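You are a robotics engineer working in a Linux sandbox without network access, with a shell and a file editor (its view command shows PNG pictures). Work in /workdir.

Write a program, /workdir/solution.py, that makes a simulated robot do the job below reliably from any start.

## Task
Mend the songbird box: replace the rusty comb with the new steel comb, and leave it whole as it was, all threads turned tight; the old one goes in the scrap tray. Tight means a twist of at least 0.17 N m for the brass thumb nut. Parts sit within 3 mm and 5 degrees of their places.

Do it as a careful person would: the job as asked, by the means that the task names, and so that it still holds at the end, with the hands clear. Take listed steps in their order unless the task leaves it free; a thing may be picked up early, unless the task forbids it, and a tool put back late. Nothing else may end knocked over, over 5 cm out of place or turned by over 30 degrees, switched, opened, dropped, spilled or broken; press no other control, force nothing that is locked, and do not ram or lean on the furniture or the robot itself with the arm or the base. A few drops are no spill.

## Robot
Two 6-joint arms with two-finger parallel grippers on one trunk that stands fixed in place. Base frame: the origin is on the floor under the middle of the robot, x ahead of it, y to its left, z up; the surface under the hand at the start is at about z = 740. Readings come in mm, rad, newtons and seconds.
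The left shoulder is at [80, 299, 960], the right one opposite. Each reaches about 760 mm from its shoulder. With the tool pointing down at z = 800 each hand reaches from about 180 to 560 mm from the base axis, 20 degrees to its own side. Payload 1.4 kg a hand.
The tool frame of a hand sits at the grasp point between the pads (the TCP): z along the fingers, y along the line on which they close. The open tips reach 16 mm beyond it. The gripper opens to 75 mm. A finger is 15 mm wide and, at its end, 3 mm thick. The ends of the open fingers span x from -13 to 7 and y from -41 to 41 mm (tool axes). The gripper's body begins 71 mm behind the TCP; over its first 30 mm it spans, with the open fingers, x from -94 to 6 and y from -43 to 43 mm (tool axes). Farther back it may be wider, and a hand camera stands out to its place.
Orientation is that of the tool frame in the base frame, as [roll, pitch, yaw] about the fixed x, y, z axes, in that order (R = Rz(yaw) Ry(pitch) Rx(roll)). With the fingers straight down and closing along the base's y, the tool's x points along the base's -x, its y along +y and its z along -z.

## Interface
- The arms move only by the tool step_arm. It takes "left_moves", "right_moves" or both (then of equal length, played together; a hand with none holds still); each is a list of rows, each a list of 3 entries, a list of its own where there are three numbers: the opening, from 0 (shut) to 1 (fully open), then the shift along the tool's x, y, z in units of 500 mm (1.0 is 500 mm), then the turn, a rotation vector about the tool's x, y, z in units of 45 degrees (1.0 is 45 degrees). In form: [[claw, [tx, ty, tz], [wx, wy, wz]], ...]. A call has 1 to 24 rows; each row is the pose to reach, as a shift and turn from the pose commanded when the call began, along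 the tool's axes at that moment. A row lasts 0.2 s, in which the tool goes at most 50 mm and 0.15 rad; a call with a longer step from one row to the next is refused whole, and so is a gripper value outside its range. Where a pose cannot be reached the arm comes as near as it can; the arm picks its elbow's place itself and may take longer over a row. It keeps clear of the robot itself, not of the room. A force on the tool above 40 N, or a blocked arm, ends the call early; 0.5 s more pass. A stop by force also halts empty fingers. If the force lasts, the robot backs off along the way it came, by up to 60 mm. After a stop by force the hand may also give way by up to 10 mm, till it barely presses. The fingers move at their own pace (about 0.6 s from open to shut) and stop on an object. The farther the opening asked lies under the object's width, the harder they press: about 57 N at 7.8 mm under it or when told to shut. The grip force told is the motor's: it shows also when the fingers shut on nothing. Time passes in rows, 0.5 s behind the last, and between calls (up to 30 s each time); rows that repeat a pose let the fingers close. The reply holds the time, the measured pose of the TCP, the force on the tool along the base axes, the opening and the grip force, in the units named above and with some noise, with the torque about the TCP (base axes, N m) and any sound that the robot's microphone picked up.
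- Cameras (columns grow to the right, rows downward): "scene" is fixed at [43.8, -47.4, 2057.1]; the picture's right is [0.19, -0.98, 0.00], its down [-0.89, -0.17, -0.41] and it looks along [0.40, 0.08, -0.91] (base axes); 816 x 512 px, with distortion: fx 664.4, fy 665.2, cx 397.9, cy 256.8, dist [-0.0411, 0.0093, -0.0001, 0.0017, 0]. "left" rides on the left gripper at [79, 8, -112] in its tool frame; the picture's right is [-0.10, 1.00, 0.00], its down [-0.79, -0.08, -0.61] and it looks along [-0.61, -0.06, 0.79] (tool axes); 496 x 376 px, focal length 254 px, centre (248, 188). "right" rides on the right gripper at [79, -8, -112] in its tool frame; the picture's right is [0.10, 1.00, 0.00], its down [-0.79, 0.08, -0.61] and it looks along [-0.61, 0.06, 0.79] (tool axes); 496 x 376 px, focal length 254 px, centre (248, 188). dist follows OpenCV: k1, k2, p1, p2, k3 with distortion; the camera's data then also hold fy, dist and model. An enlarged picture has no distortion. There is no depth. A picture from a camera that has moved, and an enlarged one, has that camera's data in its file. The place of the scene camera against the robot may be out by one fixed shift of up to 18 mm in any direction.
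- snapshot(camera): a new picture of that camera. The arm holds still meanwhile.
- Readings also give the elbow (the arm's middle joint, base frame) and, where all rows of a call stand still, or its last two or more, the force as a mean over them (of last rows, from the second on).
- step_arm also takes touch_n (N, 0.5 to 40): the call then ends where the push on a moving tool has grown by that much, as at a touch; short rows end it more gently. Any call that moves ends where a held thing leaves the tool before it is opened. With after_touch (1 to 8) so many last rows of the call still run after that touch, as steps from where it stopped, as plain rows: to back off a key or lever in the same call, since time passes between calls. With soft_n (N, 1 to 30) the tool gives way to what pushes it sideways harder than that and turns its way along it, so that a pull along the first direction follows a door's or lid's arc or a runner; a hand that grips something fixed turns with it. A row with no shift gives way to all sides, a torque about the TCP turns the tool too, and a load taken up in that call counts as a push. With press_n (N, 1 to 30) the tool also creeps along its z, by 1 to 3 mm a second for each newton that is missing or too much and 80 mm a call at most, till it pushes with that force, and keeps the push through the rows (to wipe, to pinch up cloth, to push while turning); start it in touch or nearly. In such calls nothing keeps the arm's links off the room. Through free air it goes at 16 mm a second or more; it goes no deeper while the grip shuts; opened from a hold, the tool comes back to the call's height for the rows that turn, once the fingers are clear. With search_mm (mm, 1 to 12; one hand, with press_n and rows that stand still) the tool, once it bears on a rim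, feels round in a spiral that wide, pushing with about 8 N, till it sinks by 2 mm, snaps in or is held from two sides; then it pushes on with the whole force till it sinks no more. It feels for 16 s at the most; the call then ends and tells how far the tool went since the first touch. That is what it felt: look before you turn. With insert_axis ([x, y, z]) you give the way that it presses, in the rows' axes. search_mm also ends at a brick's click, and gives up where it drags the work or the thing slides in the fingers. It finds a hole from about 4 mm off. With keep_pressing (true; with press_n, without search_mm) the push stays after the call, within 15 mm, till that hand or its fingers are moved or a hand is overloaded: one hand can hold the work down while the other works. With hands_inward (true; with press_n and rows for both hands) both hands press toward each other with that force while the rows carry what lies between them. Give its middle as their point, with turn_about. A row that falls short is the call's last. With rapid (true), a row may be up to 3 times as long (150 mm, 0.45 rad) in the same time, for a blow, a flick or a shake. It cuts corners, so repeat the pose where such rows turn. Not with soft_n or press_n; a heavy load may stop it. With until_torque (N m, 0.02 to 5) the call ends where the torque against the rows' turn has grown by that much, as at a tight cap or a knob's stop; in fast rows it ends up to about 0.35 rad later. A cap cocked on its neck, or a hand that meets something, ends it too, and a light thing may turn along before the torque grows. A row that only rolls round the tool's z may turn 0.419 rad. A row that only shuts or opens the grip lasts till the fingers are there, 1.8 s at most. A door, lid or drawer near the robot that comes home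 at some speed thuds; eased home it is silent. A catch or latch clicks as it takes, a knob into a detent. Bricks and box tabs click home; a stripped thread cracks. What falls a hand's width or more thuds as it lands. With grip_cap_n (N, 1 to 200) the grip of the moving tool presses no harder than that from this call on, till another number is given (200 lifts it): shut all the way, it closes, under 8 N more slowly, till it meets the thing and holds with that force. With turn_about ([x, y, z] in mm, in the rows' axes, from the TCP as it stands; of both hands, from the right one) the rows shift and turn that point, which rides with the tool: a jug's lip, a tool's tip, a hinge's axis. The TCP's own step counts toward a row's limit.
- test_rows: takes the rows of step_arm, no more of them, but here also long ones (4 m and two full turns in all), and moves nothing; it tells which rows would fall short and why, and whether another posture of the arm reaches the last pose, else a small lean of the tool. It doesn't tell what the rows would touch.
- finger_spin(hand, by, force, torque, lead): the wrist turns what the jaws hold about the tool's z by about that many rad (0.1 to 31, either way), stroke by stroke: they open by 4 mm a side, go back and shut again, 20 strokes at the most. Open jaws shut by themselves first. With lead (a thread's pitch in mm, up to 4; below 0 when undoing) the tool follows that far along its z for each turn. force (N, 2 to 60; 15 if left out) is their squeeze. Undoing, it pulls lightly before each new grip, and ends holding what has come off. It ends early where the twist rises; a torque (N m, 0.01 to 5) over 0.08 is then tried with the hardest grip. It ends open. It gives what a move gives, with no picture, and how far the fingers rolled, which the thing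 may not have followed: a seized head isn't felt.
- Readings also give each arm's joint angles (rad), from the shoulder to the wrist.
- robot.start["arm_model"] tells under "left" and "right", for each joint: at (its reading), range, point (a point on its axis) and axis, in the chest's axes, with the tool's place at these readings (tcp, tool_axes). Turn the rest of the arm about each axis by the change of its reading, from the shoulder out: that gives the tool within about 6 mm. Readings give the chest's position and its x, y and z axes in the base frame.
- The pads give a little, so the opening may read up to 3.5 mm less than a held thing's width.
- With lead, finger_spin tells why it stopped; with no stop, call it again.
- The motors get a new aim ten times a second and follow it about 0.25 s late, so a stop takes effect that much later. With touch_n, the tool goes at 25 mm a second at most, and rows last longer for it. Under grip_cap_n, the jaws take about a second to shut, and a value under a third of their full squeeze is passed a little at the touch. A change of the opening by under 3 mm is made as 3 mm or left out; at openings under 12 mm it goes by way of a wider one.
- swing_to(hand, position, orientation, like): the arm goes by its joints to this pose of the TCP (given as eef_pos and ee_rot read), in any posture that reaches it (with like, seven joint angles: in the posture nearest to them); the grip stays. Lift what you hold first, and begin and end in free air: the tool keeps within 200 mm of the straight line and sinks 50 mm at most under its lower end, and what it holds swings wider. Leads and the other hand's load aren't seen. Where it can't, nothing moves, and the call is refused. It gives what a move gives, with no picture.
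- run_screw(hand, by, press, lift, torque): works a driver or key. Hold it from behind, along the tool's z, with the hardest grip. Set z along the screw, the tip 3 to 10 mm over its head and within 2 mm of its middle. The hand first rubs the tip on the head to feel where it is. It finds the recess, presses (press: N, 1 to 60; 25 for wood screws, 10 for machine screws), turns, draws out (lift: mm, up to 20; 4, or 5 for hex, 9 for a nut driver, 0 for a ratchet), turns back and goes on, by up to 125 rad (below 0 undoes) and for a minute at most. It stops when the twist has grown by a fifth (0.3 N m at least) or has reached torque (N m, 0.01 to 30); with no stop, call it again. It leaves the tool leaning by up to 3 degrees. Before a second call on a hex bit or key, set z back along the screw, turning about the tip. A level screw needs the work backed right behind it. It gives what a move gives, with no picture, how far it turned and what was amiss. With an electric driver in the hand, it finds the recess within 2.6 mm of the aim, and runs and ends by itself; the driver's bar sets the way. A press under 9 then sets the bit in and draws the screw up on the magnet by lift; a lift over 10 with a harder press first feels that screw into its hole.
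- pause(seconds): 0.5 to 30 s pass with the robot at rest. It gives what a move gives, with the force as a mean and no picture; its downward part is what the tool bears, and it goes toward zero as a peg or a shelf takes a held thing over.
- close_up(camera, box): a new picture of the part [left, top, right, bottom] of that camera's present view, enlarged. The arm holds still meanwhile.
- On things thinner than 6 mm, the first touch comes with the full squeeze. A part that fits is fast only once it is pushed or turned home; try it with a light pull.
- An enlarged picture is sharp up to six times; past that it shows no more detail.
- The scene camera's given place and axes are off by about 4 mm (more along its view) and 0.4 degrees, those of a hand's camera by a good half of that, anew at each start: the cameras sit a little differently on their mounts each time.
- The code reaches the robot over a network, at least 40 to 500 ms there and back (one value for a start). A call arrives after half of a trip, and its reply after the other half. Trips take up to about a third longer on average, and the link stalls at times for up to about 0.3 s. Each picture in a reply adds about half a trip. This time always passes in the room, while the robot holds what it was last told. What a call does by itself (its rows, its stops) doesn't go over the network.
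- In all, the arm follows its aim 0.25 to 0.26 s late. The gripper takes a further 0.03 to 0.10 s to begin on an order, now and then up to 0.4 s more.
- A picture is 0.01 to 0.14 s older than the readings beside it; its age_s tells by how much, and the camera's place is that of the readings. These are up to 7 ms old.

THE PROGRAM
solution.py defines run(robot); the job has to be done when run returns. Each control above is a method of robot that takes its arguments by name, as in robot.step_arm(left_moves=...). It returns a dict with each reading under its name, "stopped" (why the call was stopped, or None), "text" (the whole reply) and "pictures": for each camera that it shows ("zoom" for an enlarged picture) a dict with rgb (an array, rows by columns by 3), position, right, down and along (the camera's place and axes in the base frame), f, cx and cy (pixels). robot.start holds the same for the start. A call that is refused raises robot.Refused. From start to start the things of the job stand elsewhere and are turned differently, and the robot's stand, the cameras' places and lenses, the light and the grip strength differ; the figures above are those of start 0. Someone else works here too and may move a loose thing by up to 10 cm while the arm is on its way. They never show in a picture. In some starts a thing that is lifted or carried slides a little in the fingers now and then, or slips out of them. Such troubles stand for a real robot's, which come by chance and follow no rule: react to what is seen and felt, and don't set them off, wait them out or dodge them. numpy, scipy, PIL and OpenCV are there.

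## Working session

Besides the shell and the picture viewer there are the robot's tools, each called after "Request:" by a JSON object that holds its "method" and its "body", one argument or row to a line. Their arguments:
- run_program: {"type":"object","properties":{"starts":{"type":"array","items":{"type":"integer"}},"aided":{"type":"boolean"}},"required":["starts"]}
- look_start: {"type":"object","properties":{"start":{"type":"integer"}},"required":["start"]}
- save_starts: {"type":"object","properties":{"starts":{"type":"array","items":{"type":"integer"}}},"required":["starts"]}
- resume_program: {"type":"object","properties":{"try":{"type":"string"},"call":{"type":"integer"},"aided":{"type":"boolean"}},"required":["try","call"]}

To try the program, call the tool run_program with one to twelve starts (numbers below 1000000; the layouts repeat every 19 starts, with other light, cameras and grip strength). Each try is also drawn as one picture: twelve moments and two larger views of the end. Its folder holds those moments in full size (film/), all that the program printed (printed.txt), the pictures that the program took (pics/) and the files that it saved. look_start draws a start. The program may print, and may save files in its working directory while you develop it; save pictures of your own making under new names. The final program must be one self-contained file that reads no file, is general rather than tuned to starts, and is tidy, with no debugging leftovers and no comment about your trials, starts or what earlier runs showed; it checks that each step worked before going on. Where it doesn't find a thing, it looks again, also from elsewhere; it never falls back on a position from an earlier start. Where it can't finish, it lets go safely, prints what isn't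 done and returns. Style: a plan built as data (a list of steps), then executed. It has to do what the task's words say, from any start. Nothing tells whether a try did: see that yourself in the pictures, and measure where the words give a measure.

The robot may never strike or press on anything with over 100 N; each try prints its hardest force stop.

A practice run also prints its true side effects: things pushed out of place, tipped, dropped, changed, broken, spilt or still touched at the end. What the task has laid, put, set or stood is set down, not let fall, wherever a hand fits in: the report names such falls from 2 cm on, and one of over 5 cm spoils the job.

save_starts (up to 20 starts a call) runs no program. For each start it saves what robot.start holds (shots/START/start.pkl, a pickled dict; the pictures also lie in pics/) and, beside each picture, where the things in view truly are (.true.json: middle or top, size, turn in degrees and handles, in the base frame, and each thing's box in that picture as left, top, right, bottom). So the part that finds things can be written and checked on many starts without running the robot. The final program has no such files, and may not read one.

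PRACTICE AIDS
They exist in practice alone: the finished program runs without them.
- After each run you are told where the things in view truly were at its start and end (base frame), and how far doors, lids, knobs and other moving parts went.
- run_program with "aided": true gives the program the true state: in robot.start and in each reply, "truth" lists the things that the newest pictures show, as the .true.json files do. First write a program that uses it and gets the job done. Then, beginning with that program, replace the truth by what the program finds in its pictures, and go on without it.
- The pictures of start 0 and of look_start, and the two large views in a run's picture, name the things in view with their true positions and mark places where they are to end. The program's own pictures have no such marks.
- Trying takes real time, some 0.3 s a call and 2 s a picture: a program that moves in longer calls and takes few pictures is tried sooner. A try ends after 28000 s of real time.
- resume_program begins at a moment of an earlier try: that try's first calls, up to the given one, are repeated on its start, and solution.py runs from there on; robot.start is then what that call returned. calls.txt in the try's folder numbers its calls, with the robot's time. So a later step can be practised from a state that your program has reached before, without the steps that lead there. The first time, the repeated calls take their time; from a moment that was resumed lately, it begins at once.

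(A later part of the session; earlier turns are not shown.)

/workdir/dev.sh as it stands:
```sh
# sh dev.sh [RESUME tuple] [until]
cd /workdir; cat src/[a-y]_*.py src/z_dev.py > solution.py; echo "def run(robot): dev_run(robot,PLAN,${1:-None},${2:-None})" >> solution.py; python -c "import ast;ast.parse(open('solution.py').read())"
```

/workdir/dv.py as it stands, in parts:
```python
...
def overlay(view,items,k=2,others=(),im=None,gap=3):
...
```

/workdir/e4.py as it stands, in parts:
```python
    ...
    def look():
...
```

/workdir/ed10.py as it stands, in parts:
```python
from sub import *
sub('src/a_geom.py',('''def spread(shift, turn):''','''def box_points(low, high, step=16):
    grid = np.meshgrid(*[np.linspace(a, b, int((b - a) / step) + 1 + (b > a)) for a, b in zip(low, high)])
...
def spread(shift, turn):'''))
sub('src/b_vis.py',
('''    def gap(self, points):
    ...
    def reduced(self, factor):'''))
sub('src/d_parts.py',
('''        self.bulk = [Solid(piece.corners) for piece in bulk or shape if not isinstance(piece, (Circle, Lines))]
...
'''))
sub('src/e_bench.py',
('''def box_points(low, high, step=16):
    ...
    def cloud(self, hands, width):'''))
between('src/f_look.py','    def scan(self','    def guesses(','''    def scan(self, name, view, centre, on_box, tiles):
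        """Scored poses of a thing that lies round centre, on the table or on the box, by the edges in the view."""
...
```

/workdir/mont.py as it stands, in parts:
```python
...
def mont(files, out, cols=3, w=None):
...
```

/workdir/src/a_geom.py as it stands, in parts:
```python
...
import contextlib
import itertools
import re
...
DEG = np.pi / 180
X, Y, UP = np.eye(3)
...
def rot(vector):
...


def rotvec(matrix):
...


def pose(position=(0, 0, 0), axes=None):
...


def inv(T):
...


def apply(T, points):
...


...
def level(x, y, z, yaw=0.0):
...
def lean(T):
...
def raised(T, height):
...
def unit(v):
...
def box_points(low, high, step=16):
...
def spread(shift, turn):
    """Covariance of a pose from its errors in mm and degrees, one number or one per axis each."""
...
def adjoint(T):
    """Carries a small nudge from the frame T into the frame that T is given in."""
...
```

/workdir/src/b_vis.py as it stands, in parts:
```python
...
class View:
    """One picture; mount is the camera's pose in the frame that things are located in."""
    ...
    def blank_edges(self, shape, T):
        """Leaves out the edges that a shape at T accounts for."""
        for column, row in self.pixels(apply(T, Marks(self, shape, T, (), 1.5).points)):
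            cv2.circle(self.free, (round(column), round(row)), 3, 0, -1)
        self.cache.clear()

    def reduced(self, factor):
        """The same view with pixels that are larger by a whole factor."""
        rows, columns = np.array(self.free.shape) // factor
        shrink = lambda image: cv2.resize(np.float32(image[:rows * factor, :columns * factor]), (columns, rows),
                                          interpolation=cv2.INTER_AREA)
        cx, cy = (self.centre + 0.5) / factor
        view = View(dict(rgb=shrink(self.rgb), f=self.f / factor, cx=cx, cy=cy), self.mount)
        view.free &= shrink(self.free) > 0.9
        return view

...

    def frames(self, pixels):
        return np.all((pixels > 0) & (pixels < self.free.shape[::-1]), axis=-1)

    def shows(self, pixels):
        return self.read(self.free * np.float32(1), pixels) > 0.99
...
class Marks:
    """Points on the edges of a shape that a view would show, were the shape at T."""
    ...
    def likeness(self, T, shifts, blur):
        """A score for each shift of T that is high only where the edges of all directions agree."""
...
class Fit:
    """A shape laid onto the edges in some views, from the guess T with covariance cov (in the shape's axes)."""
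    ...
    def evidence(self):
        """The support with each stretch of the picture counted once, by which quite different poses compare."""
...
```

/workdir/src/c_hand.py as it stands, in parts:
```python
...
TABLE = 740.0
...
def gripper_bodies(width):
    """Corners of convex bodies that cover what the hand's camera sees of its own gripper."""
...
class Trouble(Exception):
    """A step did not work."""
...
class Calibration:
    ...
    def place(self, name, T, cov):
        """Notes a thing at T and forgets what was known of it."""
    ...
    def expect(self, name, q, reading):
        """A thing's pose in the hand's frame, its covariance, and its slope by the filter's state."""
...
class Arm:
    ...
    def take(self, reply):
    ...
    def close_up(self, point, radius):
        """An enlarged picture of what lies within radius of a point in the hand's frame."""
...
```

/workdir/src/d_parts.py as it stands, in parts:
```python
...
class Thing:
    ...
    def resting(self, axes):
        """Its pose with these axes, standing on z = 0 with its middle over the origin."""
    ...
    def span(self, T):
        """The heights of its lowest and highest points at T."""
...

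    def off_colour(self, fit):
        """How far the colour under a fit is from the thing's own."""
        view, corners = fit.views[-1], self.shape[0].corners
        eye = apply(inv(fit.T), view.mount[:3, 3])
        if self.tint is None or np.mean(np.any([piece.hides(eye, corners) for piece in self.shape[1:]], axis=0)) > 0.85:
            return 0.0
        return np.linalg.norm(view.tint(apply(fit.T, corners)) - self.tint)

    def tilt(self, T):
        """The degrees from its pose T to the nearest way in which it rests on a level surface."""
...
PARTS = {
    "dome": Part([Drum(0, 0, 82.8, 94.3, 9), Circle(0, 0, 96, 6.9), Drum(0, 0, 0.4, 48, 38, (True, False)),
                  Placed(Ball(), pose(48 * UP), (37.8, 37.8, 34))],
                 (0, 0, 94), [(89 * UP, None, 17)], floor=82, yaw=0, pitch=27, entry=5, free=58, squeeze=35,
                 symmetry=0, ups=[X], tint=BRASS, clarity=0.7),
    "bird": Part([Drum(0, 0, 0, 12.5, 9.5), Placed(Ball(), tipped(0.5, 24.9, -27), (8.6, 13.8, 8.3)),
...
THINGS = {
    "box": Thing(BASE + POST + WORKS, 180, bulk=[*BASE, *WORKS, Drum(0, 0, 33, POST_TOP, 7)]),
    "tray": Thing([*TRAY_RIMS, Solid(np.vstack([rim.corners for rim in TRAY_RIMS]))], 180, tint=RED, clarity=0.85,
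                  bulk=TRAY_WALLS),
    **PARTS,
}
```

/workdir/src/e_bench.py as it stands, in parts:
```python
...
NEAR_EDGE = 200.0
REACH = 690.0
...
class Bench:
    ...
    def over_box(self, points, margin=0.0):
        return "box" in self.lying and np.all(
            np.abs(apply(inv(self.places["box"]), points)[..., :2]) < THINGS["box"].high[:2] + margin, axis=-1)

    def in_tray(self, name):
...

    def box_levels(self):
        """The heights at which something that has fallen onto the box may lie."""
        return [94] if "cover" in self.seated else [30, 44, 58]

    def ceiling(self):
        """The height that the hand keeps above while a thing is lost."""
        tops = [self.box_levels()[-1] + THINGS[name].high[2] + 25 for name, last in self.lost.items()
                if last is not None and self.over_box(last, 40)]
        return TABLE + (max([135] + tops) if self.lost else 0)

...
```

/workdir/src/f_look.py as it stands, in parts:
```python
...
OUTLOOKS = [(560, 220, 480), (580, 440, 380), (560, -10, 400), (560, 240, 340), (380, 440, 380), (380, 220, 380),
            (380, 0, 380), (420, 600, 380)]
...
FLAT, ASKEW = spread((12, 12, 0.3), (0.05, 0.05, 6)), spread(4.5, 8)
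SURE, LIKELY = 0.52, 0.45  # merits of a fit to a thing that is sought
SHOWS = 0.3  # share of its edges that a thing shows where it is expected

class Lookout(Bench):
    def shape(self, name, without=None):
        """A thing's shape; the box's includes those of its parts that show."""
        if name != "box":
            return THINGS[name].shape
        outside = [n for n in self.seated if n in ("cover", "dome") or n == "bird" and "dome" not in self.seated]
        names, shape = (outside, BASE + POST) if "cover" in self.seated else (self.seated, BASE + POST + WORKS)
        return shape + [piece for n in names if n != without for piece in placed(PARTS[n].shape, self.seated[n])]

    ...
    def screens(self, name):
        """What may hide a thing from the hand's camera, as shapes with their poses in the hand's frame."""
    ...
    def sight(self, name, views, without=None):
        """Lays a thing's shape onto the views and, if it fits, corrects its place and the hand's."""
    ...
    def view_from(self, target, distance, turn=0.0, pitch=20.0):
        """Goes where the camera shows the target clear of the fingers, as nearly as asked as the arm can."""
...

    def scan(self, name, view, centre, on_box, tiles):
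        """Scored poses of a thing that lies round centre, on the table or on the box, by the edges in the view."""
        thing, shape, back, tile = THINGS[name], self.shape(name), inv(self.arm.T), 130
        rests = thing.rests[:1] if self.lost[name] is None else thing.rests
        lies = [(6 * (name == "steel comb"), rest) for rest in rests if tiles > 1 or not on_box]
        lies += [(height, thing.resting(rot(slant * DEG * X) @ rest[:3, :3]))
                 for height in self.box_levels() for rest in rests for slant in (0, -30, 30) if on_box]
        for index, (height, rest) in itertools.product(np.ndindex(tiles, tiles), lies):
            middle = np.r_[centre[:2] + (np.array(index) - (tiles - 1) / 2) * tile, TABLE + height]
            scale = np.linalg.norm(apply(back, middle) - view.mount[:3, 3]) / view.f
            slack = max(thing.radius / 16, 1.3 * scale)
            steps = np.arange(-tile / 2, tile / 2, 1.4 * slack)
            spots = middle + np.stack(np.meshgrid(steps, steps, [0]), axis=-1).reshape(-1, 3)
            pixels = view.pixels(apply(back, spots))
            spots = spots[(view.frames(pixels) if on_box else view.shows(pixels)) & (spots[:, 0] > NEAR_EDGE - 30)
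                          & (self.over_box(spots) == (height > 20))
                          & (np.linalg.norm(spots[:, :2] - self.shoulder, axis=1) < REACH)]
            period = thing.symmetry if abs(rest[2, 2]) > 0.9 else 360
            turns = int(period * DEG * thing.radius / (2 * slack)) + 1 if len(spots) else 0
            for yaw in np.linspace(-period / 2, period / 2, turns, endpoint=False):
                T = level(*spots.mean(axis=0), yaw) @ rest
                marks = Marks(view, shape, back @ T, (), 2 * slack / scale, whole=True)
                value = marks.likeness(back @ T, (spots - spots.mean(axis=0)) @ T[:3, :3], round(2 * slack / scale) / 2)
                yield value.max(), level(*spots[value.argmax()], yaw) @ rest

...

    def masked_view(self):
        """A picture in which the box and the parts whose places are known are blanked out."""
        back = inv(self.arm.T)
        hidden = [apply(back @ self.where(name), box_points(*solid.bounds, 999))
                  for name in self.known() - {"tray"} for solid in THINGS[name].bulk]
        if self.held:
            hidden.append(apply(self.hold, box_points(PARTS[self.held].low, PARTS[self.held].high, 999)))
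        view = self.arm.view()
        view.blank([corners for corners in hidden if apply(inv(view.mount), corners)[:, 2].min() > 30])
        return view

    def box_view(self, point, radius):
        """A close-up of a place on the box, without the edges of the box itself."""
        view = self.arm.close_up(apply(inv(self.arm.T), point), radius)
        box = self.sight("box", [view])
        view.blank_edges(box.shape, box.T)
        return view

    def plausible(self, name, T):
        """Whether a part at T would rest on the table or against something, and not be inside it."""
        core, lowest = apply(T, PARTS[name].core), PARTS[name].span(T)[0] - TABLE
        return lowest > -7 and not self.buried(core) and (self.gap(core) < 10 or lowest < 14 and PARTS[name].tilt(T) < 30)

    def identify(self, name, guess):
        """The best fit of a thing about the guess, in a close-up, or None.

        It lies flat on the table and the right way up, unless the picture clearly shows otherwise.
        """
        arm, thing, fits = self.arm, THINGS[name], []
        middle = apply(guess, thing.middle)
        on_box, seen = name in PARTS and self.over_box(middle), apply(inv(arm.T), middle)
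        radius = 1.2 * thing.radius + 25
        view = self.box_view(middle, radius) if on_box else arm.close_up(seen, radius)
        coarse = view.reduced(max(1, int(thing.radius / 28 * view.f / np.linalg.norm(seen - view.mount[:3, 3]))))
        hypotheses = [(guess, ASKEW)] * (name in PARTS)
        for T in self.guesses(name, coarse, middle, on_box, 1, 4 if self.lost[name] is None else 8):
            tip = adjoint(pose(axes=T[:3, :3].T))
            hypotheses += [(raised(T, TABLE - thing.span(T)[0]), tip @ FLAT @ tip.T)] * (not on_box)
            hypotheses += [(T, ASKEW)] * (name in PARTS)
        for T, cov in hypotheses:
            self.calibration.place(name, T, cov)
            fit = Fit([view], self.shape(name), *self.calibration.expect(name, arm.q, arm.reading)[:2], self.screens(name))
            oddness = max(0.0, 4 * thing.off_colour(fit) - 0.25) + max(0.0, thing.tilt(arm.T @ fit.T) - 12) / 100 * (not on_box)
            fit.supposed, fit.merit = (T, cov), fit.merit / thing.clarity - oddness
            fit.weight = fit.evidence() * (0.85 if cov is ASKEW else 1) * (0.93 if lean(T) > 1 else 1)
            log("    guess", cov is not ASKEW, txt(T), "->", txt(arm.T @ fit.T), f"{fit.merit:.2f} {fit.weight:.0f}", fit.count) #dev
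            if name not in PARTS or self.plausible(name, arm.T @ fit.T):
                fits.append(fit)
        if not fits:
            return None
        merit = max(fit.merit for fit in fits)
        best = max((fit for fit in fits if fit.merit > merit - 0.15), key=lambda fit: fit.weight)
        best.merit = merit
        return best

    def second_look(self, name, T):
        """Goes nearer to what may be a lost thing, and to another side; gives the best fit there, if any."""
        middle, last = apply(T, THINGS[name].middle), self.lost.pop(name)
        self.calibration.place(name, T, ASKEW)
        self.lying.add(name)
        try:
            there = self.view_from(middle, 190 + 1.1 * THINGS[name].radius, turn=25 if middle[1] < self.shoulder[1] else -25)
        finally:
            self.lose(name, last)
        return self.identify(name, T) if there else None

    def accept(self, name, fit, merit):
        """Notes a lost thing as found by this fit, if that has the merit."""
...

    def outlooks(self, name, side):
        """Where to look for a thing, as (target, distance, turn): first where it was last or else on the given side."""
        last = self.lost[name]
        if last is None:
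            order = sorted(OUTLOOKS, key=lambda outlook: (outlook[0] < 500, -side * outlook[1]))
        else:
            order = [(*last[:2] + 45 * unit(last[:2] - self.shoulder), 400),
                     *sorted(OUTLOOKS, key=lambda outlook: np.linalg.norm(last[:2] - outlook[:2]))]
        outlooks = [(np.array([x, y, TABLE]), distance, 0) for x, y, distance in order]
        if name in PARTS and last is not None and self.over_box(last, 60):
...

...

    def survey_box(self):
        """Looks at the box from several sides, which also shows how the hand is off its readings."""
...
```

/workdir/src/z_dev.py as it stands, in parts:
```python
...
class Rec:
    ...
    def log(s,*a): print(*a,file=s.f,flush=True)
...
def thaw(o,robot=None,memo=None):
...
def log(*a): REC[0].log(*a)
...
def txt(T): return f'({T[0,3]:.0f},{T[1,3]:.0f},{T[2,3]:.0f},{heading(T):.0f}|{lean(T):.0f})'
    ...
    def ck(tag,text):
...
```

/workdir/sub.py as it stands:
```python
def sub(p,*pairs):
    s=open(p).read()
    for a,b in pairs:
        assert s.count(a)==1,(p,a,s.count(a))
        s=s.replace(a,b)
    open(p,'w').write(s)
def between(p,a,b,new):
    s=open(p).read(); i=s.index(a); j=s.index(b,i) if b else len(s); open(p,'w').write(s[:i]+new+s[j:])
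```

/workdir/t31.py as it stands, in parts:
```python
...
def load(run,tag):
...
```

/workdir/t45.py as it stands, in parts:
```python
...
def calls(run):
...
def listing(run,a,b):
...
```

```bash
cd /workdir && python - <<'E'
from sub import *
between('src/f_look.py','    def scan(self','    def masked_view(','''    def scan(self, name, view, centre, tiles):
        """Scored poses of a thing that lies on the table round centre, by the edges in the view."""
        thing, shape, back, tile = THINGS[name], self.shape(name), inv(self.arm.T), 130
        rests = thing.rests[:1] if self.lost[name] is None else thing.rests
        for index, rest in itertools.product(np.ndindex(tiles, tiles), rests):
            middle = np.r_[centre[:2] + (np.array(index) - (tiles - 1) / 2) * tile, TABLE + 6 * (name == "steel comb")]
            scale = np.linalg.norm(apply(back, middle) - view.mount[:3, 3]) / view.f
            slack = max(thing.radius / 16, 1.3 * scale)
            steps = np.arange(-tile / 2, tile / 2, 1.4 * slack)
            spots = middle + np.stack(np.meshgrid(steps, steps, [0]), axis=-1).reshape(-1, 3)
            spots = spots[view.shows(view.pixels(apply(back, spots))) & (spots[:, 0] > NEAR_EDGE - 30)
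                          & ~self.over_box(spots) & (np.linalg.norm(spots[:, :2] - self.shoulder, axis=1) < REACH)]
            for yaw in thing.headings(rest, slack) if len(spots) else ():
                T = level(*spots.mean(axis=0), yaw) @ rest
                marks = Marks(view, shape, back @ T, (), 2 * slack / scale, whole=True)
                value = marks.likeness(back @ T, (spots - spots.mean(axis=0)) @ T[:3, :3], round(2 * slack / scale) / 2)
                yield value.max(), level(*spots[value.argmax()], yaw) @ rest

''')
between('src/f_look.py','    def box_view(','    def plausible(','')
between('src/f_look.py','    def identify(','    def second_look(','''    def identify(self, name, guess):
        """The best fit of a thing on the table about the guess, in a close-up, or None.

        It lies flat and the right way up, unless the picture clearly shows otherwise.
        """
        arm, thing, fits = self.arm, THINGS[name], []
        middle = apply(guess, thing.middle)
        seen = apply(inv(arm.T), middle)
        view = arm.close_up(seen, 1.2 * thing.radius + 25)
        coarse = view.reduced(max(1, int(thing.radius / 28 * view.f / np.linalg.norm(seen - view.mount[:3, 3]))))
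        hypotheses = [(guess, ASKEW)] * (name in PARTS)
        for T in thing.likeliest(self.scan(name, coarse, middle, 1), 4 if self.lost[name] is None else 8, thing.radius / 4, 25):
            tip = adjoint(pose(axes=T[:3, :3].T))
            hypotheses += [(raised(T, TABLE - thing.span(T)[0]), tip @ FLAT @ tip.T)] + [(T, ASKEW)] * (name in PARTS)
        for T, cov in hypotheses:
            self.calibration.place(name, T, cov)
            fit = Fit([view], self.shape(name), *self.calibration.expect(name, arm.q, arm.reading)[:2], self.screens(name))
            oddness = max(0.0, 4 * thing.off_colour(fit) - 0.25) + max(0.0, thing.tilt(arm.T @ fit.T) - 12) / 100
            fit.supposed, fit.merit = (T, cov), fit.merit / thing.clarity - oddness
            fit.weight = fit.evidence() * (0.85 if cov is ASKEW else 1) * (0.93 if lean(T) > 1 else 1)
            log("    guess", cov is not ASKEW, txt(T), "->", txt(arm.T @ fit.T), f"{fit.merit:.2f} {fit.weight:.0f}", fit.count) #dev
            if name not in PARTS or self.plausible(name, arm.T @ fit.T):
                fits.append(fit)
        return best_of(fits)

''')
between('src/f_look.py','    def outlooks(','    def survey_box(','''    def box_view(self, point, radius):
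        """A close-up of a place on the box, in the box's frame and without the edges of the box itself."""
        arm = self.arm
        view = arm.close_up(apply(inv(arm.T) @ self.places["box"], point), radius)
        self.sight("box", [view])
        view = view.copy(inv(self.calibration.expect("box", arm.q, arm.reading)[0]) @ view.mount)
        view.blank_edges(self.shape("box"), np.eye(4))
        return view

    def relief(self):
        """The heights of the cores of the box and its parts on a 2 mm grid round it, without the thin uprights."""
        heights = np.full((300, 300), -2, np.float32)
        for name, T in {"box": np.eye(4), **self.seated}.items():
            for solid in THINGS[name].bulk:
                if min((solid.bounds[1] - solid.bounds[0])[:2]) > 15:
                    points = apply(T, solid.core(1.9))
                    np.maximum.at(heights, tuple(np.int32(points[:, :2].T / 2 + 150.5)), points[:, 2])
        return heights

    def scan_box(self, name, views):
        """Scored poses, in the box's frame, of a part that rests on the box or beside it."""
        part, relief = PARTS[name], self.relief()
        slack = max(part.radius / 16, 1.4)
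        pixels = [slack * view.f / np.linalg.norm(view.mount[:3, 3]) for view in views]
        tiles = [box_points((x, y, 0), (x + 105, y + 135, 0), 1.4 * slack) for x in (-105, 0) for y in (-135, 0)]
        for rest, slant in itertools.product(part.rests, SLANTS):
            rest = part.resting(rot(np.multiply(slant, DEG)) @ rest[:3, :3])
            for yaw, spots in itertools.product(part.headings(rest, slack), tiles):
                T = level(0, 0, 0, yaw) @ rest
                core = np.float32(apply(T, part.core[::len(part.core) // 70 | 1]))
                cells = np.int32((np.float32(spots[:, None, :2]) + core[:, :2]) / 2 + 150.5)
                spots = spots + np.outer((relief[cells[..., 0], cells[..., 1]] - core[:, 2]).max(axis=1) + 4, UP)
                T, shifts = pose(spots.mean(axis=0)) @ T, (spots - spots.mean(axis=0)) @ T[:3, :3]
                value = sum(Marks(view, part.shape, T, (), 2.5 * size, whole=True).likeness(T, shifts, round(2 * size) / 2)
                            for view, size in zip(views, pixels))
                yield value.max() - 0.2 * any(slant), T @ pose(shifts[value.argmax()])

    def identify_on_box(self, name, views, guesses):
        part, fits = PARTS[name], []
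        for guess in guesses:
            fit = Fit(views, part.shape, guess, spread(3, 7), [(self.shape("box"), np.eye(4))])
            fit.merit, fit.weight = fit.merit / part.clarity - max(0.0, 4 * part.off_colour(fit) - 0.25), fit.evidence()
            log("    guess on box", txt(guess), "->", txt(fit.T), f"{fit.merit:.2f} {fit.weight:.0f}", fit.count, self.plausible(name, self.places["box"] @ fit.T)) #dev
            if self.plausible(name, self.places["box"] @ fit.T):
                fits.append(fit)
        return best_of(fits)

    def find_on_box(self, name):
        """Searches on and beside the box, in pictures from three sides at once and then in a closer one."""
        part, top = PARTS[name], self.box_top() * UP
        views = [self.box_view(top, 90 + part.radius / 2) for turn, pitch in ((-50, 20), (0, 5), (50, 20))
                 if self.view_from(apply(self.places["box"], top), 320, turn, pitch)]
        fit = views and self.identify_on_box(name, views, part.likeliest(self.scan_box(name, views), 14, part.radius / 4, 25))
        if fit and fit.merit > 0.33:
            middle = apply(fit.T, part.middle)
            if self.view_from(apply(self.places["box"], middle), 190 + 1.1 * part.radius, turn=25):
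                fit = self.identify_on_box(name, views + [self.box_view(middle, 1.2 * part.radius + 20)], [fit.T])
        if fit and fit.merit > LIKELY:
            self.calibration.place(name, self.places["box"] @ fit.T, fit.cov + spread(1, 0.5))
            self.lying.add(name)
            del self.lost[name]
        return name in self.lying

    def outlooks(self, name, side):
        """Where to look for a thing, as (x, y, distance): first where it was last or else on the given side."""
        last = self.lost[name]
        if last is None:
            return sorted(OUTLOOKS, key=lambda outlook: (outlook[0] < 500, -side * outlook[1]))
        return [(*last[:2] + 45 * unit(last[:2] - self.shoulder), 400),
                *sorted(OUTLOOKS, key=lambda outlook: np.linalg.norm(last[:2] - outlook[:2]))]

    def find(self, name, side=0):
        """Searches for a thing; a likely fit is taken only after a second look."""
        arm, thing, last, doubts = self.arm, THINGS[name], self.lost.setdefault(name, None), []
        if not self.held:
            arm.opening = 0
        box_turn = last is not None and name in PARTS and (1 if self.over_box(last) else 2 if self.over_box(last, 60) else 4)
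        for turn, (x, y, distance) in enumerate(self.outlooks(name, side), 1):
            if turn == box_turn and self.find_on_box(name):
                return
            target, fits = np.array([x, y, TABLE]), []
            if self.view_from(target, distance, pitch=np.interp(x, (300, 560), (5, 25))):
                for guess in thing.likeliest(self.scan(name, self.masked_view(), target, 5), 6, 40):
                    fits += filter(None, [self.identify(name, guess)])
                    if fits and fits[-1].merit > 0.6:
                        break
            best = max(fits, key=lambda fit: fit.merit, default=None)
            fit = best and best.merit > 0.36 and self.second_look(name, arm.T @ best.T)
            if self.accept(name, fit, SURE):
                return
            if fit and fit.merit > LIKELY - 0.05:
                doubts.append((fit.merit, len(doubts), arm.T @ fit.T))
        if not doubts or not self.accept(name, self.second_look(name, max(doubts)[2]), LIKELY):
            raise Trouble(f"the {name} is nowhere to be seen")

''')
sub('src/f_look.py',('''SURE, LIKELY =''','''SLANTS = [(0, 0, 0), (-30, 0, 0), (30, 0, 0), (0, -16, 0), (0, 16, 0)]
SURE, LIKELY ='''),
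('''class Lookout(Bench):''','''def best_of(fits):
    """The fit of most weight among those whose merit is near the best, or None."""
    merit = max((fit.merit for fit in fits), default=0)
    best = max((fit for fit in fits if fit.merit > merit - 0.15), key=lambda fit: fit.weight, default=None)
    if best:
        best.merit = merit
    return best


class Lookout(Bench):'''))
sub('src/d_parts.py',('''    def off_colour(self, fit):''','''    def headings(self, rest, slack):
        """The turns from the pose rest that bring it within about slack of any other turn."""
        period = self.symmetry if abs(rest[2, 2]) > 0.99 else 360
        return np.linspace(-period / 2, period / 2, int(period * DEG * self.radius / (2 * slack)) + 1, endpoint=False)

    def likeliest(self, scored, count, shift, turn=180):
        """The best of some scored poses, each apart from the others by that shift or turn."""
        found = []
        for _, T in sorted(scored, key=lambda row: -row[0]):
            if len(found) < count and all(np.linalg.norm(apply(T, self.middle) - apply(other, self.middle)) > shift
                                          or np.linalg.norm(rotvec(inv(T) @ other)) > turn * DEG for other in found):
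                found.append(T)
        return found

    def off_colour(self, fit):'''))
sub('src/e_bench.py',('''        return "box" in self.lying and np.all(
            np.abs(apply(inv(self.places["box"]), points)[..., :2]) < THINGS["box"].high[:2] + margin, axis=-1)
''','''        if "box" not in self.lying:
            return np.False_
        return np.all(np.abs(apply(inv(self.places["box"]), points)[..., :2]) < THINGS["box"].high[:2] + margin, axis=-1)
'''),
('''    def box_levels(self):
        """The heights at which something that has fallen onto the box may lie."""
        return [94] if "cover" in self.seated else [30, 44, 58]
''','''    def box_top(self):
        """The height up to which something that has fallen onto the box may rest."""
        return 94 if "cover" in self.seated else 58
'''),('self.box_levels()[-1]','self.box_top()'))
sub('src/b_vis.py',('''    def frames(self, pixels):
        return np.all((pixels > 0) & (pixels < self.free.shape[::-1]), axis=-1)

''',''),
('''    def reduced(self, factor):''','''    def copy(self, mount):
        view = copy.copy(self)
        view.mount, view.free, view.cache = mount, self.free.copy(), {}
        return view

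    def reduced(self, factor):'''),('''        self.cache.clear()
''',''))
sub('src/a_geom.py',('import itertools','import copy\nimport itertools'))
E
sh dev.sh; python - <<'E'
from t45 import *
listing('030_start6',643,760); listing('030_start4',77,100); listing('030_start5',97,125); listing('030_start7',171,200)
E
```

```text
030_start6 643:go 644:go 645:go 646:go 647:253 648:781 649:781 650:go 651:447 652:1514 653:1339 654:1339 655:1445 656:1154 657:1154 658:1154 659:1004 660:1004 661:1004 662:1363 663:go 664:808 665:808 666:go 667:446 668:446 669:1311 670:1311 671:1113 672:1113 673:1113 674:918 675:918 676:918 677:1122 678:1122 679:1258 680:1255 681:go 682:960 683:960 684:go 685:253 686:1514 687:1514 688:1445 689:1514 690:983 691:1516 692:1516 693:go 694:253 695:1514 696:1343 697:1343 698:1514 699:1514 700:1514 701:1534 702:go 703:253 704:1514 705:1514 706:1514 707:1149 708:1514 709:1516 710:1424 711:go 712:253 713:1490 714:1514 715:1363 716:1363 717:1514 718:1534 719:1514 720:go 721:253 722:1514 723:1516 724:1490 725:1463 726:1463 727:1514 728:1514 729:go 730:253 731:253 732:1480 733:1516 734:1514 735:1382 736:1514 737:1534 738:1534 739:go 740:253 741:1516 742:1271 743:1514 744:1516 745:1514 746:1514 747:go 748:253 749:1516 750:1516 751:1383 752:1516 753:1368 754:1222 755:go 756:253 757:253 758:1514 759:1467
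030_start4 77:go 78:go 79:go 80:go 81:433 82:822 83:go 84:631 85:go 86:go 87:go 88:go 89:253 90:817 91:817 92:go 93:437 94:833 95:go 96:631 97:631 98:go 99:go
030_start5 97:go 98:go 99:go 100:go 101:253 102:899 103:go 104:447 105:311 106:270 107:261 108:377 109:369 110:397 111:go 112:364 113:go 114:253 115:go 116:253 117:go 118:253 119:go 120:go 121:go 122:go 123:go 124:253
030_start7 171:go 172:go 173:go 174:go 175:437 176:265 177:324 178:374 179:302 180:433 181:253 182:go 183:355 184:go 185:253 186:go 187:253 188:go 189:253 190:go 191:go 192:go 193:go 194:253 195:go 196:253 197:go 198:go 199:go
```

```bash
cd /workdir && cat > t46.py <<'E'
from t45 import *
def views_at(run,tag,picks):
    L,n0=calls(run); ck=pickle.load(open(f'runs/{run}/ck_{tag}.pkl','rb')); job=thaw(ck['job']); job.outlines={}; job.balked=False; arm=job.arm; V=[]
    picks=[p if isinstance(p,tuple) else (p,) for p in picks]
    for i in range(ck['n']+1,picks[-1][0]+1):
        if L[i-n0][0]=='step_arm': arm.take(L[i-n0][2])
        for pk in picks:
            if pk[0]==i:
                ps=[list(L[k-n0][2]['pics'].values())[0] for k in pk]; p={**ps[0],'rgb':np.mean([q['rgb'] for q in ps],axis=0)}
                arm.close_up=lambda *a:View(p,arm.mount,gripper_bodies(arm.width)); V.append(job.box_view(np.zeros(3),100))
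    return job,V
CASES={'bar14':('034_start14','12r456',[462,464,468],'bar'),
 'comb15':('033_start15','10r502',[(514,515,516),(534,535),(537,538,539)],'rusty comb'),
 'neg12':('033_start12','9r480',[485,488],'bar'),
 'bar17':('033_start17','9r450',[(455,456),(457,458,459)],'bar'),
 'nut6':('030_start6','8r642',[(648,649),651,(667,668)],'far nut'),
 'bird4':('030_start4','5r76',[81,84],'bird'),
 'cover5':('030_start5','6r96',[101,104,112],'cover'),
 'cover7':('030_start7','6r170',[175,183],'cover'),
 'neg9':('033_start9','9r272',[277,281,283],'bar'),
}
def go(k):
    run,tag,picks,name=CASES[k]; job,V=views_at(run,tag,picks); part=PARTS[name]; out=[]
    S.log=lambda *a:out.append(' '.join(map(str,a)))
    t=time.process_time(); G=part.likeliest(job.scan_box(name,V),14,part.radius/4,25); t1=time.process_time()-t
    f=job.identify_on_box(name,V,G); t2=time.process_time()-t-t1
    ims=[dv.overlay(v,[(part.shape,f.T)] if f else [],k=2) for v in V]
    return f"{k} scan {t1:.0f}s fit {t2:.0f}s -> "+(f"{txt(f.T)} {f.merit:.2f}" if f else 'None')+'\n'+'\n'.join(out),ims
if __name__=='__main__':
    import multiprocessing as mp
    ks=sys.argv[1:] or list(CASES)
    with mp.Pool(2) as P: R=P.map(go,ks,1)
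    for r,_ in R: print(r)
    dv.mont([im for _,ims in R for im in ims[-2:]],'v/a.png',4 if len(ks)<7 else 6,480 if len(ks)<7 else 330)
E
python t46.py
```

```text
bar14 scan 23s fit 2s -> (-4,34,42,180|4) 0.63
    guess on box (-10,27,53,-180|120) -> (-6,17,55,-164|126) 0.41 41 482 False
    guess on box (-7,35,45,0|0) -> (-4,34,42,-0|4) 0.63 141 495 True
    guess on box (-7,39,51,4|60) -> (-8,41,52,0|57) 0.47 50 442 True
    guess on box (-55,14,32,88|60) -> (-58,14,36,91|63) 0.22 39 452 True
    guess on box (-7,36,53,4|90) -> (-9,38,49,0|76) 0.40 62 547 True
    guess on box (-55,0,32,88|60) -> (-55,2,28,83|64) 0.24 29 251 True
    guess on box (-7,37,48,-180|30) -> (-4,34,42,180|4) 0.62 146 500 True
    guess on box (0,24,46,-180|120) -> (-0,13,51,179|136) 0.40 69 533 False
    guess on box (-7,27,51,-180|60) -> (-9,30,57,180|76) 0.46 95 708 True
    guess on box (-48,38,39,95|60) -> (-47,38,39,96|60) 0.36 23 504 True
    guess on box (-7,27,53,-180|90) -> (-8,29,52,-180|109) 0.35 39 606 True
    guess on box (-7,33,48,-4|30) -> (-6,35,46,0|42) 0.48 94 538 True
    guess on box (-36,45,41,-88|90) -> (-41,43,45,-96|117) 0.33 46 477 True
    guess on box (-45,45,41,95|90) -> (-49,43,42,94|63) 0.35 39 491 True
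comb15 scan 40s fit 3s -> (-46,41,38,-86|61) 0.29
    guess on box (-47,27,42,88|120) -> (-46,28,36,91|117) 0.05 11 418 True
    guess on box (-47,-0,42,88|120) -> (-47,1,41,98|117) 0.03 3 534 True
    guess on box (-48,46,45,109|120) -> (-50,46,42,85|117) -0.04 -1 460 True
    guess on box (-62,-0,33,-95|60) -> (-61,-2,37,-89|59) 0.01 11 486 True
    guess on box (-58,19,36,-88|60) -> (-59,18,34,-90|62) -0.03 -11 497 True
    guess on box (37,40,56,134|150) -> (36,40,56,131|147) 0.22 -8 571 True
    guess on box (-53,41,42,-81|90) -> (-46,41,38,-86|61) 0.29 15 566 True
    guess on box (-50,39,40,-81|60) -> (-49,42,36,-77|61) 0.27 5 514 True
    guess on box (24,33,60,-28|150) -> (24,34,61,-50|146) 0.26 3 543 True
    guess on box (35,31,47,-53|60) -> (35,30,48,-56|55) 0.09 2 518 True
    guess on box (-13,35,56,-4|164) -> (-14,34,56,29|158) 0.24 5 497 True
    guess on box (-16,31,51,4|0) -> (-13,33,48,-2|14) 0.24 2 580 True
    guess on box (47,45,53,120|150) -> (45,47,53,118|134) 0.12 -4 510 True
    guess on box (-11,-3,58,4|90) -> (-10,-3,53,16|91) 0.25 -1 556 True
neg12 scan 16s fit 2s -> (-7,76,41,0|67) 0.55
    guess on box (-3,17,57,-180|120) -> (-0,19,58,-166|125) 0.49 32 277 True
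    guess on box (-36,42,41,-88|90) -> (-39,39,39,-102|110) 0.36 29 248 True
    guess on box (-45,41,41,95|90) -> (-49,37,39,102|70) 0.35 27 280 True
    guess on box (-23,84,32,-4|60) -> (-24,83,34,-1|68) 0.42 17 335 True
    guess on box (-7,25,55,4|60) -> (-2,29,57,-16|55) 0.49 33 287 True
    guess on box (0,80,32,-4|60) -> (0,82,31,-6|67) 0.43 30 294 True
    guess on box (-4,76,41,173|120) -> (-2,76,40,-174|112) 0.46 25 340 True
    guess on box (-7,65,41,-180|90) -> (-5,67,42,-177|113) 0.54 42 201 True
    guess on box (-48,44,51,118|90) -> (-49,42,49,123|87) 0.23 21 300 True
    guess on box (-40,46,51,-97|90) -> (-44,43,49,-112|111) 0.27 22 338 True
    guess on box (-3,97,32,-11|60) -> (-1,104,28,-1|74) 0.00 33 356 True
    guess on box (-11,83,39,18|60) -> (-13,83,38,6|65) 0.25 -3 291 True
    guess on box (-54,40,41,-109|120) -> (-44,38,47,-90|118) 0.43 35 337 True
    guess on box (-7,74,41,4|90) -> (-7,76,41,0|67) 0.55 42 230 True
bar17 scan 17s fit 2s -> (-35,31,54,178|83) 0.61
    guess on box (-37,34,53,-180|120) -> (-40,34,55,-174|121) 0.19 61 357 True
    guess on box (-37,28,44,-4|60) -> (-34,28,45,-7|57) 0.45 37 266 True
    guess on box (-11,24,57,173|120) -> (-11,26,57,-172|123) 0.51 31 397 True
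    guess on box (-34,39,53,-4|90) -> (-34,40,55,-6|97) 0.60 140 386 True
    guess on box (-38,38,51,11|60) -> (-31,35,57,-22|58) 0.45 37 323 True
    guess on box (-34,30,53,173|90) -> (-35,31,54,178|83) 0.61 141 386 True
    guess on box (-7,19,62,-116|120) -> (-3,17,65,-99|133) 0.20 -6 305 True
    guess on box (0,32,51,-4|60) -> (-1,30,51,-3|59) 0.39 24 269 True
    guess on box (-30,20,41,-180|90) -> (-27,22,42,176|89) 0.57 90 307 True
    guess on box (7,27,53,-173|120) -> (6,23,55,171|118) 0.25 4 323 True
    guess on box (-11,31,51,18|60) -> (-12,31,51,5|59) 0.44 30 362 True
    guess on box (-17,23,55,-171|90) -> (-17,28,51,-179|85) 0.27 58 347 True
    guess on box (-23,35,51,-11|60) -> (-25,39,47,-16|59) 0.09 50 298 True
    guess on box (-36,36,63,-27|90) -> (-37,34,62,-35|82) 0.42 45 419 True
nut6 scan 60s fit 2s -> (9,39,48,-11|21) 0.44
    guess on box (10,37,46,96|16) -> (9,38,47,97|19) 0.42 33 206 True
    guess on box (9,37,45,-80|16) -> (9,38,47,-79|19) 0.43 32 203 True
    guess on box (9,41,48,-172|30) -> (9,39,48,-172|21) 0.44 34 204 True
    guess on box (9,41,47,13|30) -> (9,39,48,12|21) 0.44 31 201 True
    guess on box (12,37,46,71|16) -> (9,38,47,72|20) 0.42 33 204 True
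    guess on box (12,37,45,-105|16) -> (9,38,47,-104|19) 0.42 31 205 True
    guess on box (9,37,46,121|16) -> (9,38,47,120|19) 0.43 33 207 True
    guess on box (12,41,47,-13|30) -> (9,39,48,-11|21) 0.42 34 201 True
    guess on box (9,37,45,-54|16) -> (9,38,47,-56|19) 0.42 33 207 True
    guess on box (13,41,48,163|30) -> (9,39,48,165|21) 0.42 32 202 True
    guess on box (13,37,46,46|16) -> (9,38,47,48|19) 0.40 33 203 True
    guess on box (13,37,45,-130|16) -> (9,38,47,-128|19) 0.41 33 206 True
    guess on box (104,-126,14,-80|106) -> (104,-127,19,-84|102) -0.35 -3 212 True
    guess on box (6,40,48,-147|30) -> (8,39,48,-149|21) 0.42 33 203 True
bird4 scan 35s fit 1s -> (-12,26,104,29|89) 0.55
    guess on box (-13,26,104,16|90) -> (-13,26,104,21|91) 0.55 36 242 True
    guess on box (-12,26,103,46|90) -> (-12,26,104,29|89) 0.54 39 245 True
    guess on box (-37,8,110,32|90) -> (-39,7,111,36|94) 0.31 1 244 True
    guess on box (-23,18,95,46|16) -> (-21,18,93,48|16) 0.33 5 203 True
    guess on box (-18,30,96,88|16) -> (-15,32,93,97|16) 0.26 1 186 True
    guess on box (-18,21,94,18|0) -> (-18,21,95,22|2) 0.32 -0 227 True
    guess on box (-37,14,94,166|0) -> (-37,12,93,164|4) 0.31 3 204 True
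    guess on box (-8,24,97,88|30) -> (-7,25,93,89|28) 0.39 7 185 True
    guess on box (-21,31,95,-102|16) -> (-19,32,96,-98|20) 0.32 -0 249 True
    guess on box (-16,30,96,60|16) -> (-12,31,93,65|20) 0.30 7 182 True
    guess on box (-46,26,104,-16|90) -> (-45,26,102,-21|88) 0.31 13 278 True
    guess on box (-11,24,103,69|90) -> (-13,25,105,68|93) 0.42 16 228 True
    guess on box (-36,12,94,-166|0) -> (-35,12,93,-169|4) 0.31 2 222 True
    guess on box (-14,-11,111,145|106) -> (-13,-13,110,140|108) -0.52 -6 215 True
cover5 scan 13s fit 5s -> (-16,-18,55,-172|20) 0.63
    guess on box (-21,-15,60,11|30) -> (-16,-18,55,8|20) 0.63 264 1239 True
    guess on box (-18,-45,49,7|0) -> (-15,-32,48,10|12) 0.30 38 1297 True
    guess on box (-20,-6,66,-173|30) -> (-16,-18,55,-172|20) 0.63 262 1236 True
    guess on box (-31,-26,55,116|16) -> (-20,-17,55,123|21) 0.27 5 1400 True
    guess on box (-6,-25,50,-102|16) -> (-15,-18,55,-105|21) 0.29 33 1307 True
    guess on box (-32,-24,56,173|30) -> (-16,-18,55,-172|20) 0.61 265 1241 True
    guess on box (3,-44,44,-173|16) -> (-9,-31,48,-173|14) 0.26 32 1263 True
    guess on box (-14,-25,55,74|16) -> (-16,-17,56,75|21) 0.32 37 1308 True
    guess on box (-18,-45,47,-62|0) -> (-14,-32,48,-60|12) 0.20 -43 1414 True
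    guess on box (-68,4,105,-143|90) -> (-70,5,105,-143|93) 0.23 -35 733 True
    guess on box (13,-20,56,-39|30) -> (10,-19,56,-37|26) 0.23 -17 1270 True
    guess on box (-18,-45,42,-21|0) -> (-15,-34,46,-18|10) 0.22 -30 1300 True
    guess on box (6,-34,33,-74|16) -> (5,-34,37,-79|17) 0.25 -11 1244 True
    guess on box (19,-28,56,-67|30) -> (18,-29,54,-60|30) 0.20 -58 1238 True
cover7 scan 9s fit 4s -> (-21,-23,56,-12|20) 0.48
    guess on box (-22,-15,53,-11|30) -> (-21,-23,56,-12|20) 0.48 179 1061 True
    guess on box (-21,-16,58,166|30) -> (-20,-24,54,167|20) 0.46 134 1048 True
    guess on box (-26,-45,45,-14|0) -> (-20,-27,52,-13|18) 0.42 128 1019 True
    guess on box (-15,-49,47,159|16) -> (-17,-37,52,165|14) 0.26 13 1050 True
    guess on box (-19,-27,50,-131|16) -> (-20,-25,56,-131|20) 0.29 14 997 True
    guess on box (-37,-25,53,-81|16) -> (-27,-20,56,-76|20) 0.23 -7 1116 True
    guess on box (-34,24,105,175|90) -> (-32,23,115,171|100) 0.21 -12 571 True
    guess on box (-36,-24,58,95|16) -> (-22,-23,56,102|20) 0.26 8 1093 True
    guess on box (-60,18,105,-150|90) -> (-57,15,108,-148|92) 0.23 -12 482 True
    guess on box (-84,-80,86,166|90) -> (-85,-80,83,167|89) 0.19 -13 504 True
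    guess on box (-40,-7,66,-166|30) -> (-42,-10,62,-166|30) 0.23 -34 962 True
    guess on box (-3,-20,58,138|30) -> (-11,-21,58,138|26) 0.22 -21 1057 True
    guess on box (-5,-35,56,-88|30) -> (-9,-34,56,-78|20) 0.21 -22 1072 True
    guess on box (-22,21,74,-11|30) -> (-14,13,77,-11|27) 0.23 -43 1081 True
neg9 scan 23s fit 2s -> (-23,105,-1,-5|1) 0.72
    guess on box (-55,7,32,88|60) -> (-52,9,30,91|64) 0.41 44 258 True
    guess on box (-47,4,41,-88|120) -> (-50,4,44,-93|113) 0.36 39 346 True
    guess on box (-47,45,41,-95|120) -> (-48,45,42,-85|117) 0.20 35 387 True
    guess on box (-24,104,-0,0|0) -> (-23,105,-1,-5|1) 0.72 69 184 True
    guess on box (-40,46,51,-97|90) -> (-40,46,46,-106|112) 0.35 33 414 True
    guess on box (-49,45,51,111|90) -> (-50,46,45,109|65) 0.37 32 483 True
    guess on box (-51,37,39,102|60) -> (-55,38,35,92|64) 0.27 36 305 True
    guess on box (-45,45,41,95|90) -> (-46,44,37,94|67) 0.45 50 345 True
    guess on box (-44,-18,41,-102|120) -> (-38,-15,42,-83|119) 0.45 36 259 True
    guess on box (-55,52,32,95|60) -> (-54,50,33,89|64) 0.16 27 306 True
    guess on box (-58,-12,39,67|60) -> (-58,-14,38,69|62) 0.25 0 289 True
    guess on box (-24,110,3,-4|30) -> (-23,108,-1,-4|21) 0.52 42 261 True
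    guess on box (-23,110,3,173|30) -> (-23,108,-1,176|21) 0.55 43 259 True
    guess on box (-52,31,29,88|30) -> (-51,33,29,90|34) 0.45 96 361 True
```

View /workdir/v/a.png

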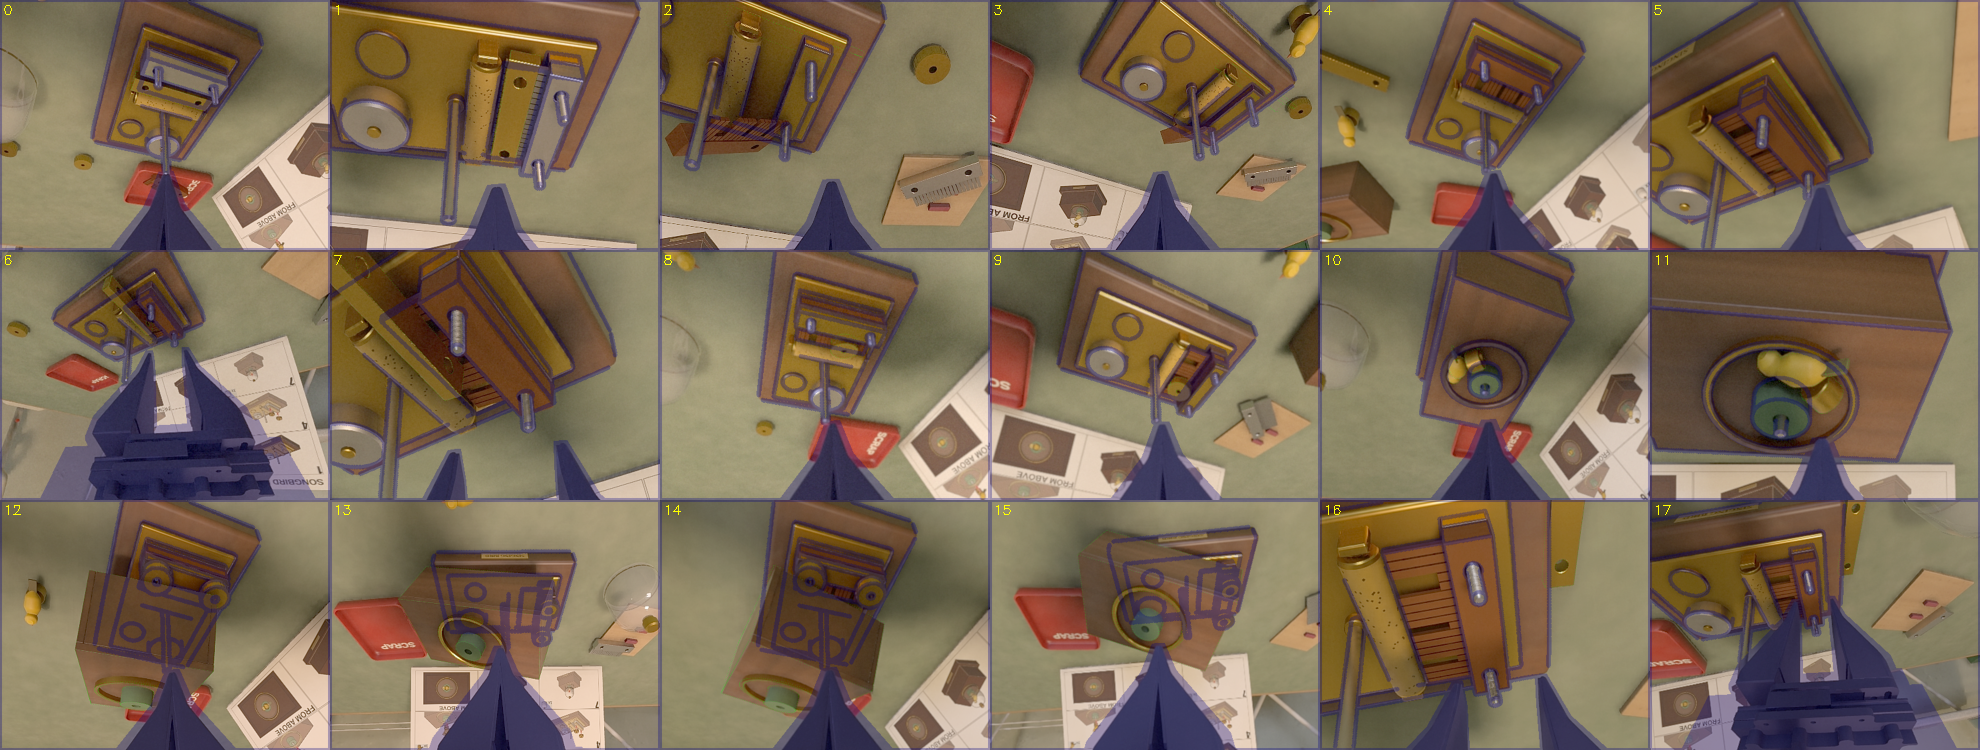

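```bash
cd /workdir && python - <<'E'
from sub import *
between('src/f_look.py','    def find_on_box(','    def outlooks(','''    def search_box(self, name):
        """The best fit on or beside the box, in pictures from three sides at once and then also in a closer one."""
        part, top = PARTS[name], self.box_top() * UP
        views = [self.box_view(top, 90 + part.radius / 2) for turn, pitch in ((-50, 20), (0, 5), (50, 20))
                 if self.view_from(apply(self.places["box"], top), 320, turn, pitch)]
        fit = views and self.identify_on_box(name, views, part.likeliest(self.scan_box(name, views), 14, part.radius / 4, 25))
        if fit and fit.merit > 0.33:
            middle = apply(fit.T, part.middle)
            if self.view_from(apply(self.places["box"], middle), 190 + 1.1 * part.radius, turn=25):
                return self.identify_on_box(name, views + [self.box_view(middle, 1.2 * part.radius + 20)], [fit.T])
        return fit

    def accept_on_box(self, name, fit, merit):
        if fit and fit.merit > merit:
            self.calibration.place(name, self.places["box"] @ fit.T, fit.cov + spread(1, 0.5))
            self.lying.add(name)
            del self.lost[name]
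        return name in self.lying

''')
sub('src/f_look.py',('''        arm, thing, last, doubts = self.arm, THINGS[name], self.lost.setdefault(name, None), []
''','''        arm, thing, last, doubts, on_box = self.arm, THINGS[name], self.lost.setdefault(name, None), [], None
'''),('''            if turn == box_turn and self.find_on_box(name):
                return
''','''            if turn == box_turn:
                on_box = self.search_box(name)
                if self.accept_on_box(name, on_box, SURE + 0.05):
                    return
'''),('''        if not doubts or not self.accept(name, self.second_look(name, max(doubts)[2]), LIKELY):
            raise''','''        if not (self.accept_on_box(name, on_box, LIKELY)
                or doubts and self.accept(name, self.second_look(name, max(doubts)[2]), LIKELY)
                or self.accept_on_box(name, on_box, LIKELY - 0.08)):
            raise'''))
E
sh dev.sh "('033_start14','12r456')" 13
```

```text
(no output)
```

Request:
{"method": "resume_program", "body": {
  "try": "033_start14",
  "call": 456
}}

```text
start 14: the program ran to its end; ended at 1157 s after 116 calls; force stops 0; side effects: none; picture: runs/035_start14/film.png
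truly, at the start (base frame, mm): songbird box middle [530.0, 190.0, 800.0], turned -90.0 degrees; steel comb middle [595.0, 500.0, 752.0], turned -114.0 degrees; walnut cover middle [530.0, 190.0, 808.0], turned -90.0 degrees; clear dome middle [530.0, 190.0, 882.0], turned -90.0 degrees; yellow bird middle [530.0, 194.0, 871.0], turned -90.0 degrees; scrap tray top [607.0, 1.0, 744.0], turned -90.0 degrees; scrap tray middle [607.0, 1.0, 751.0], turned -90.0 degrees
truly, at the end (base frame, mm): songbird box middle [530.0, 190.0, 800.0], turned -90.0 degrees; steel comb middle [529.0, 235.0, 787.0], turned -90.0 degrees; clamp bar middle [526.0, 223.0, 787.0], turned 90.0 degrees; walnut cover middle [434.0, 416.0, 782.0], turned -72.0 degrees; clear dome middle [362.0, 146.0, 788.0], turned -116.0 degrees; brass thumb nut middle [463.0, 28.0, 747.0], turned -74.0 degrees; brass thumb nut middle [363.0, 27.0, 747.0], turned -112.0 degrees; yellow bird middle [392.0, 266.0, 760.0], turned -5.0 degrees; rusty comb middle [605.0, 0.0, 750.0], turned -118.0 degrees; scrap tray top [607.0, 1.0, 744.0], turned -90.0 degrees; spares board middle [615.0, 448.0, 746.0], turned -76.0 degrees
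put the bar on: the bar lay where the fingers can't take it
put the bar on: the bar lay where the fingers can't take it
put the bar on: the bar lay where the fingers can't take it
put the bar on: the bar lay where the fingers can't take it
put the bar on: the bar lay where the fingers can't take it
put the bar on: the bar lay where the fingers can't take it
put the bar on: the bar lay where the fingers can't take it
put the bar on: the bar lay where the fingers can't take it
NOT DONE put the bar on
```

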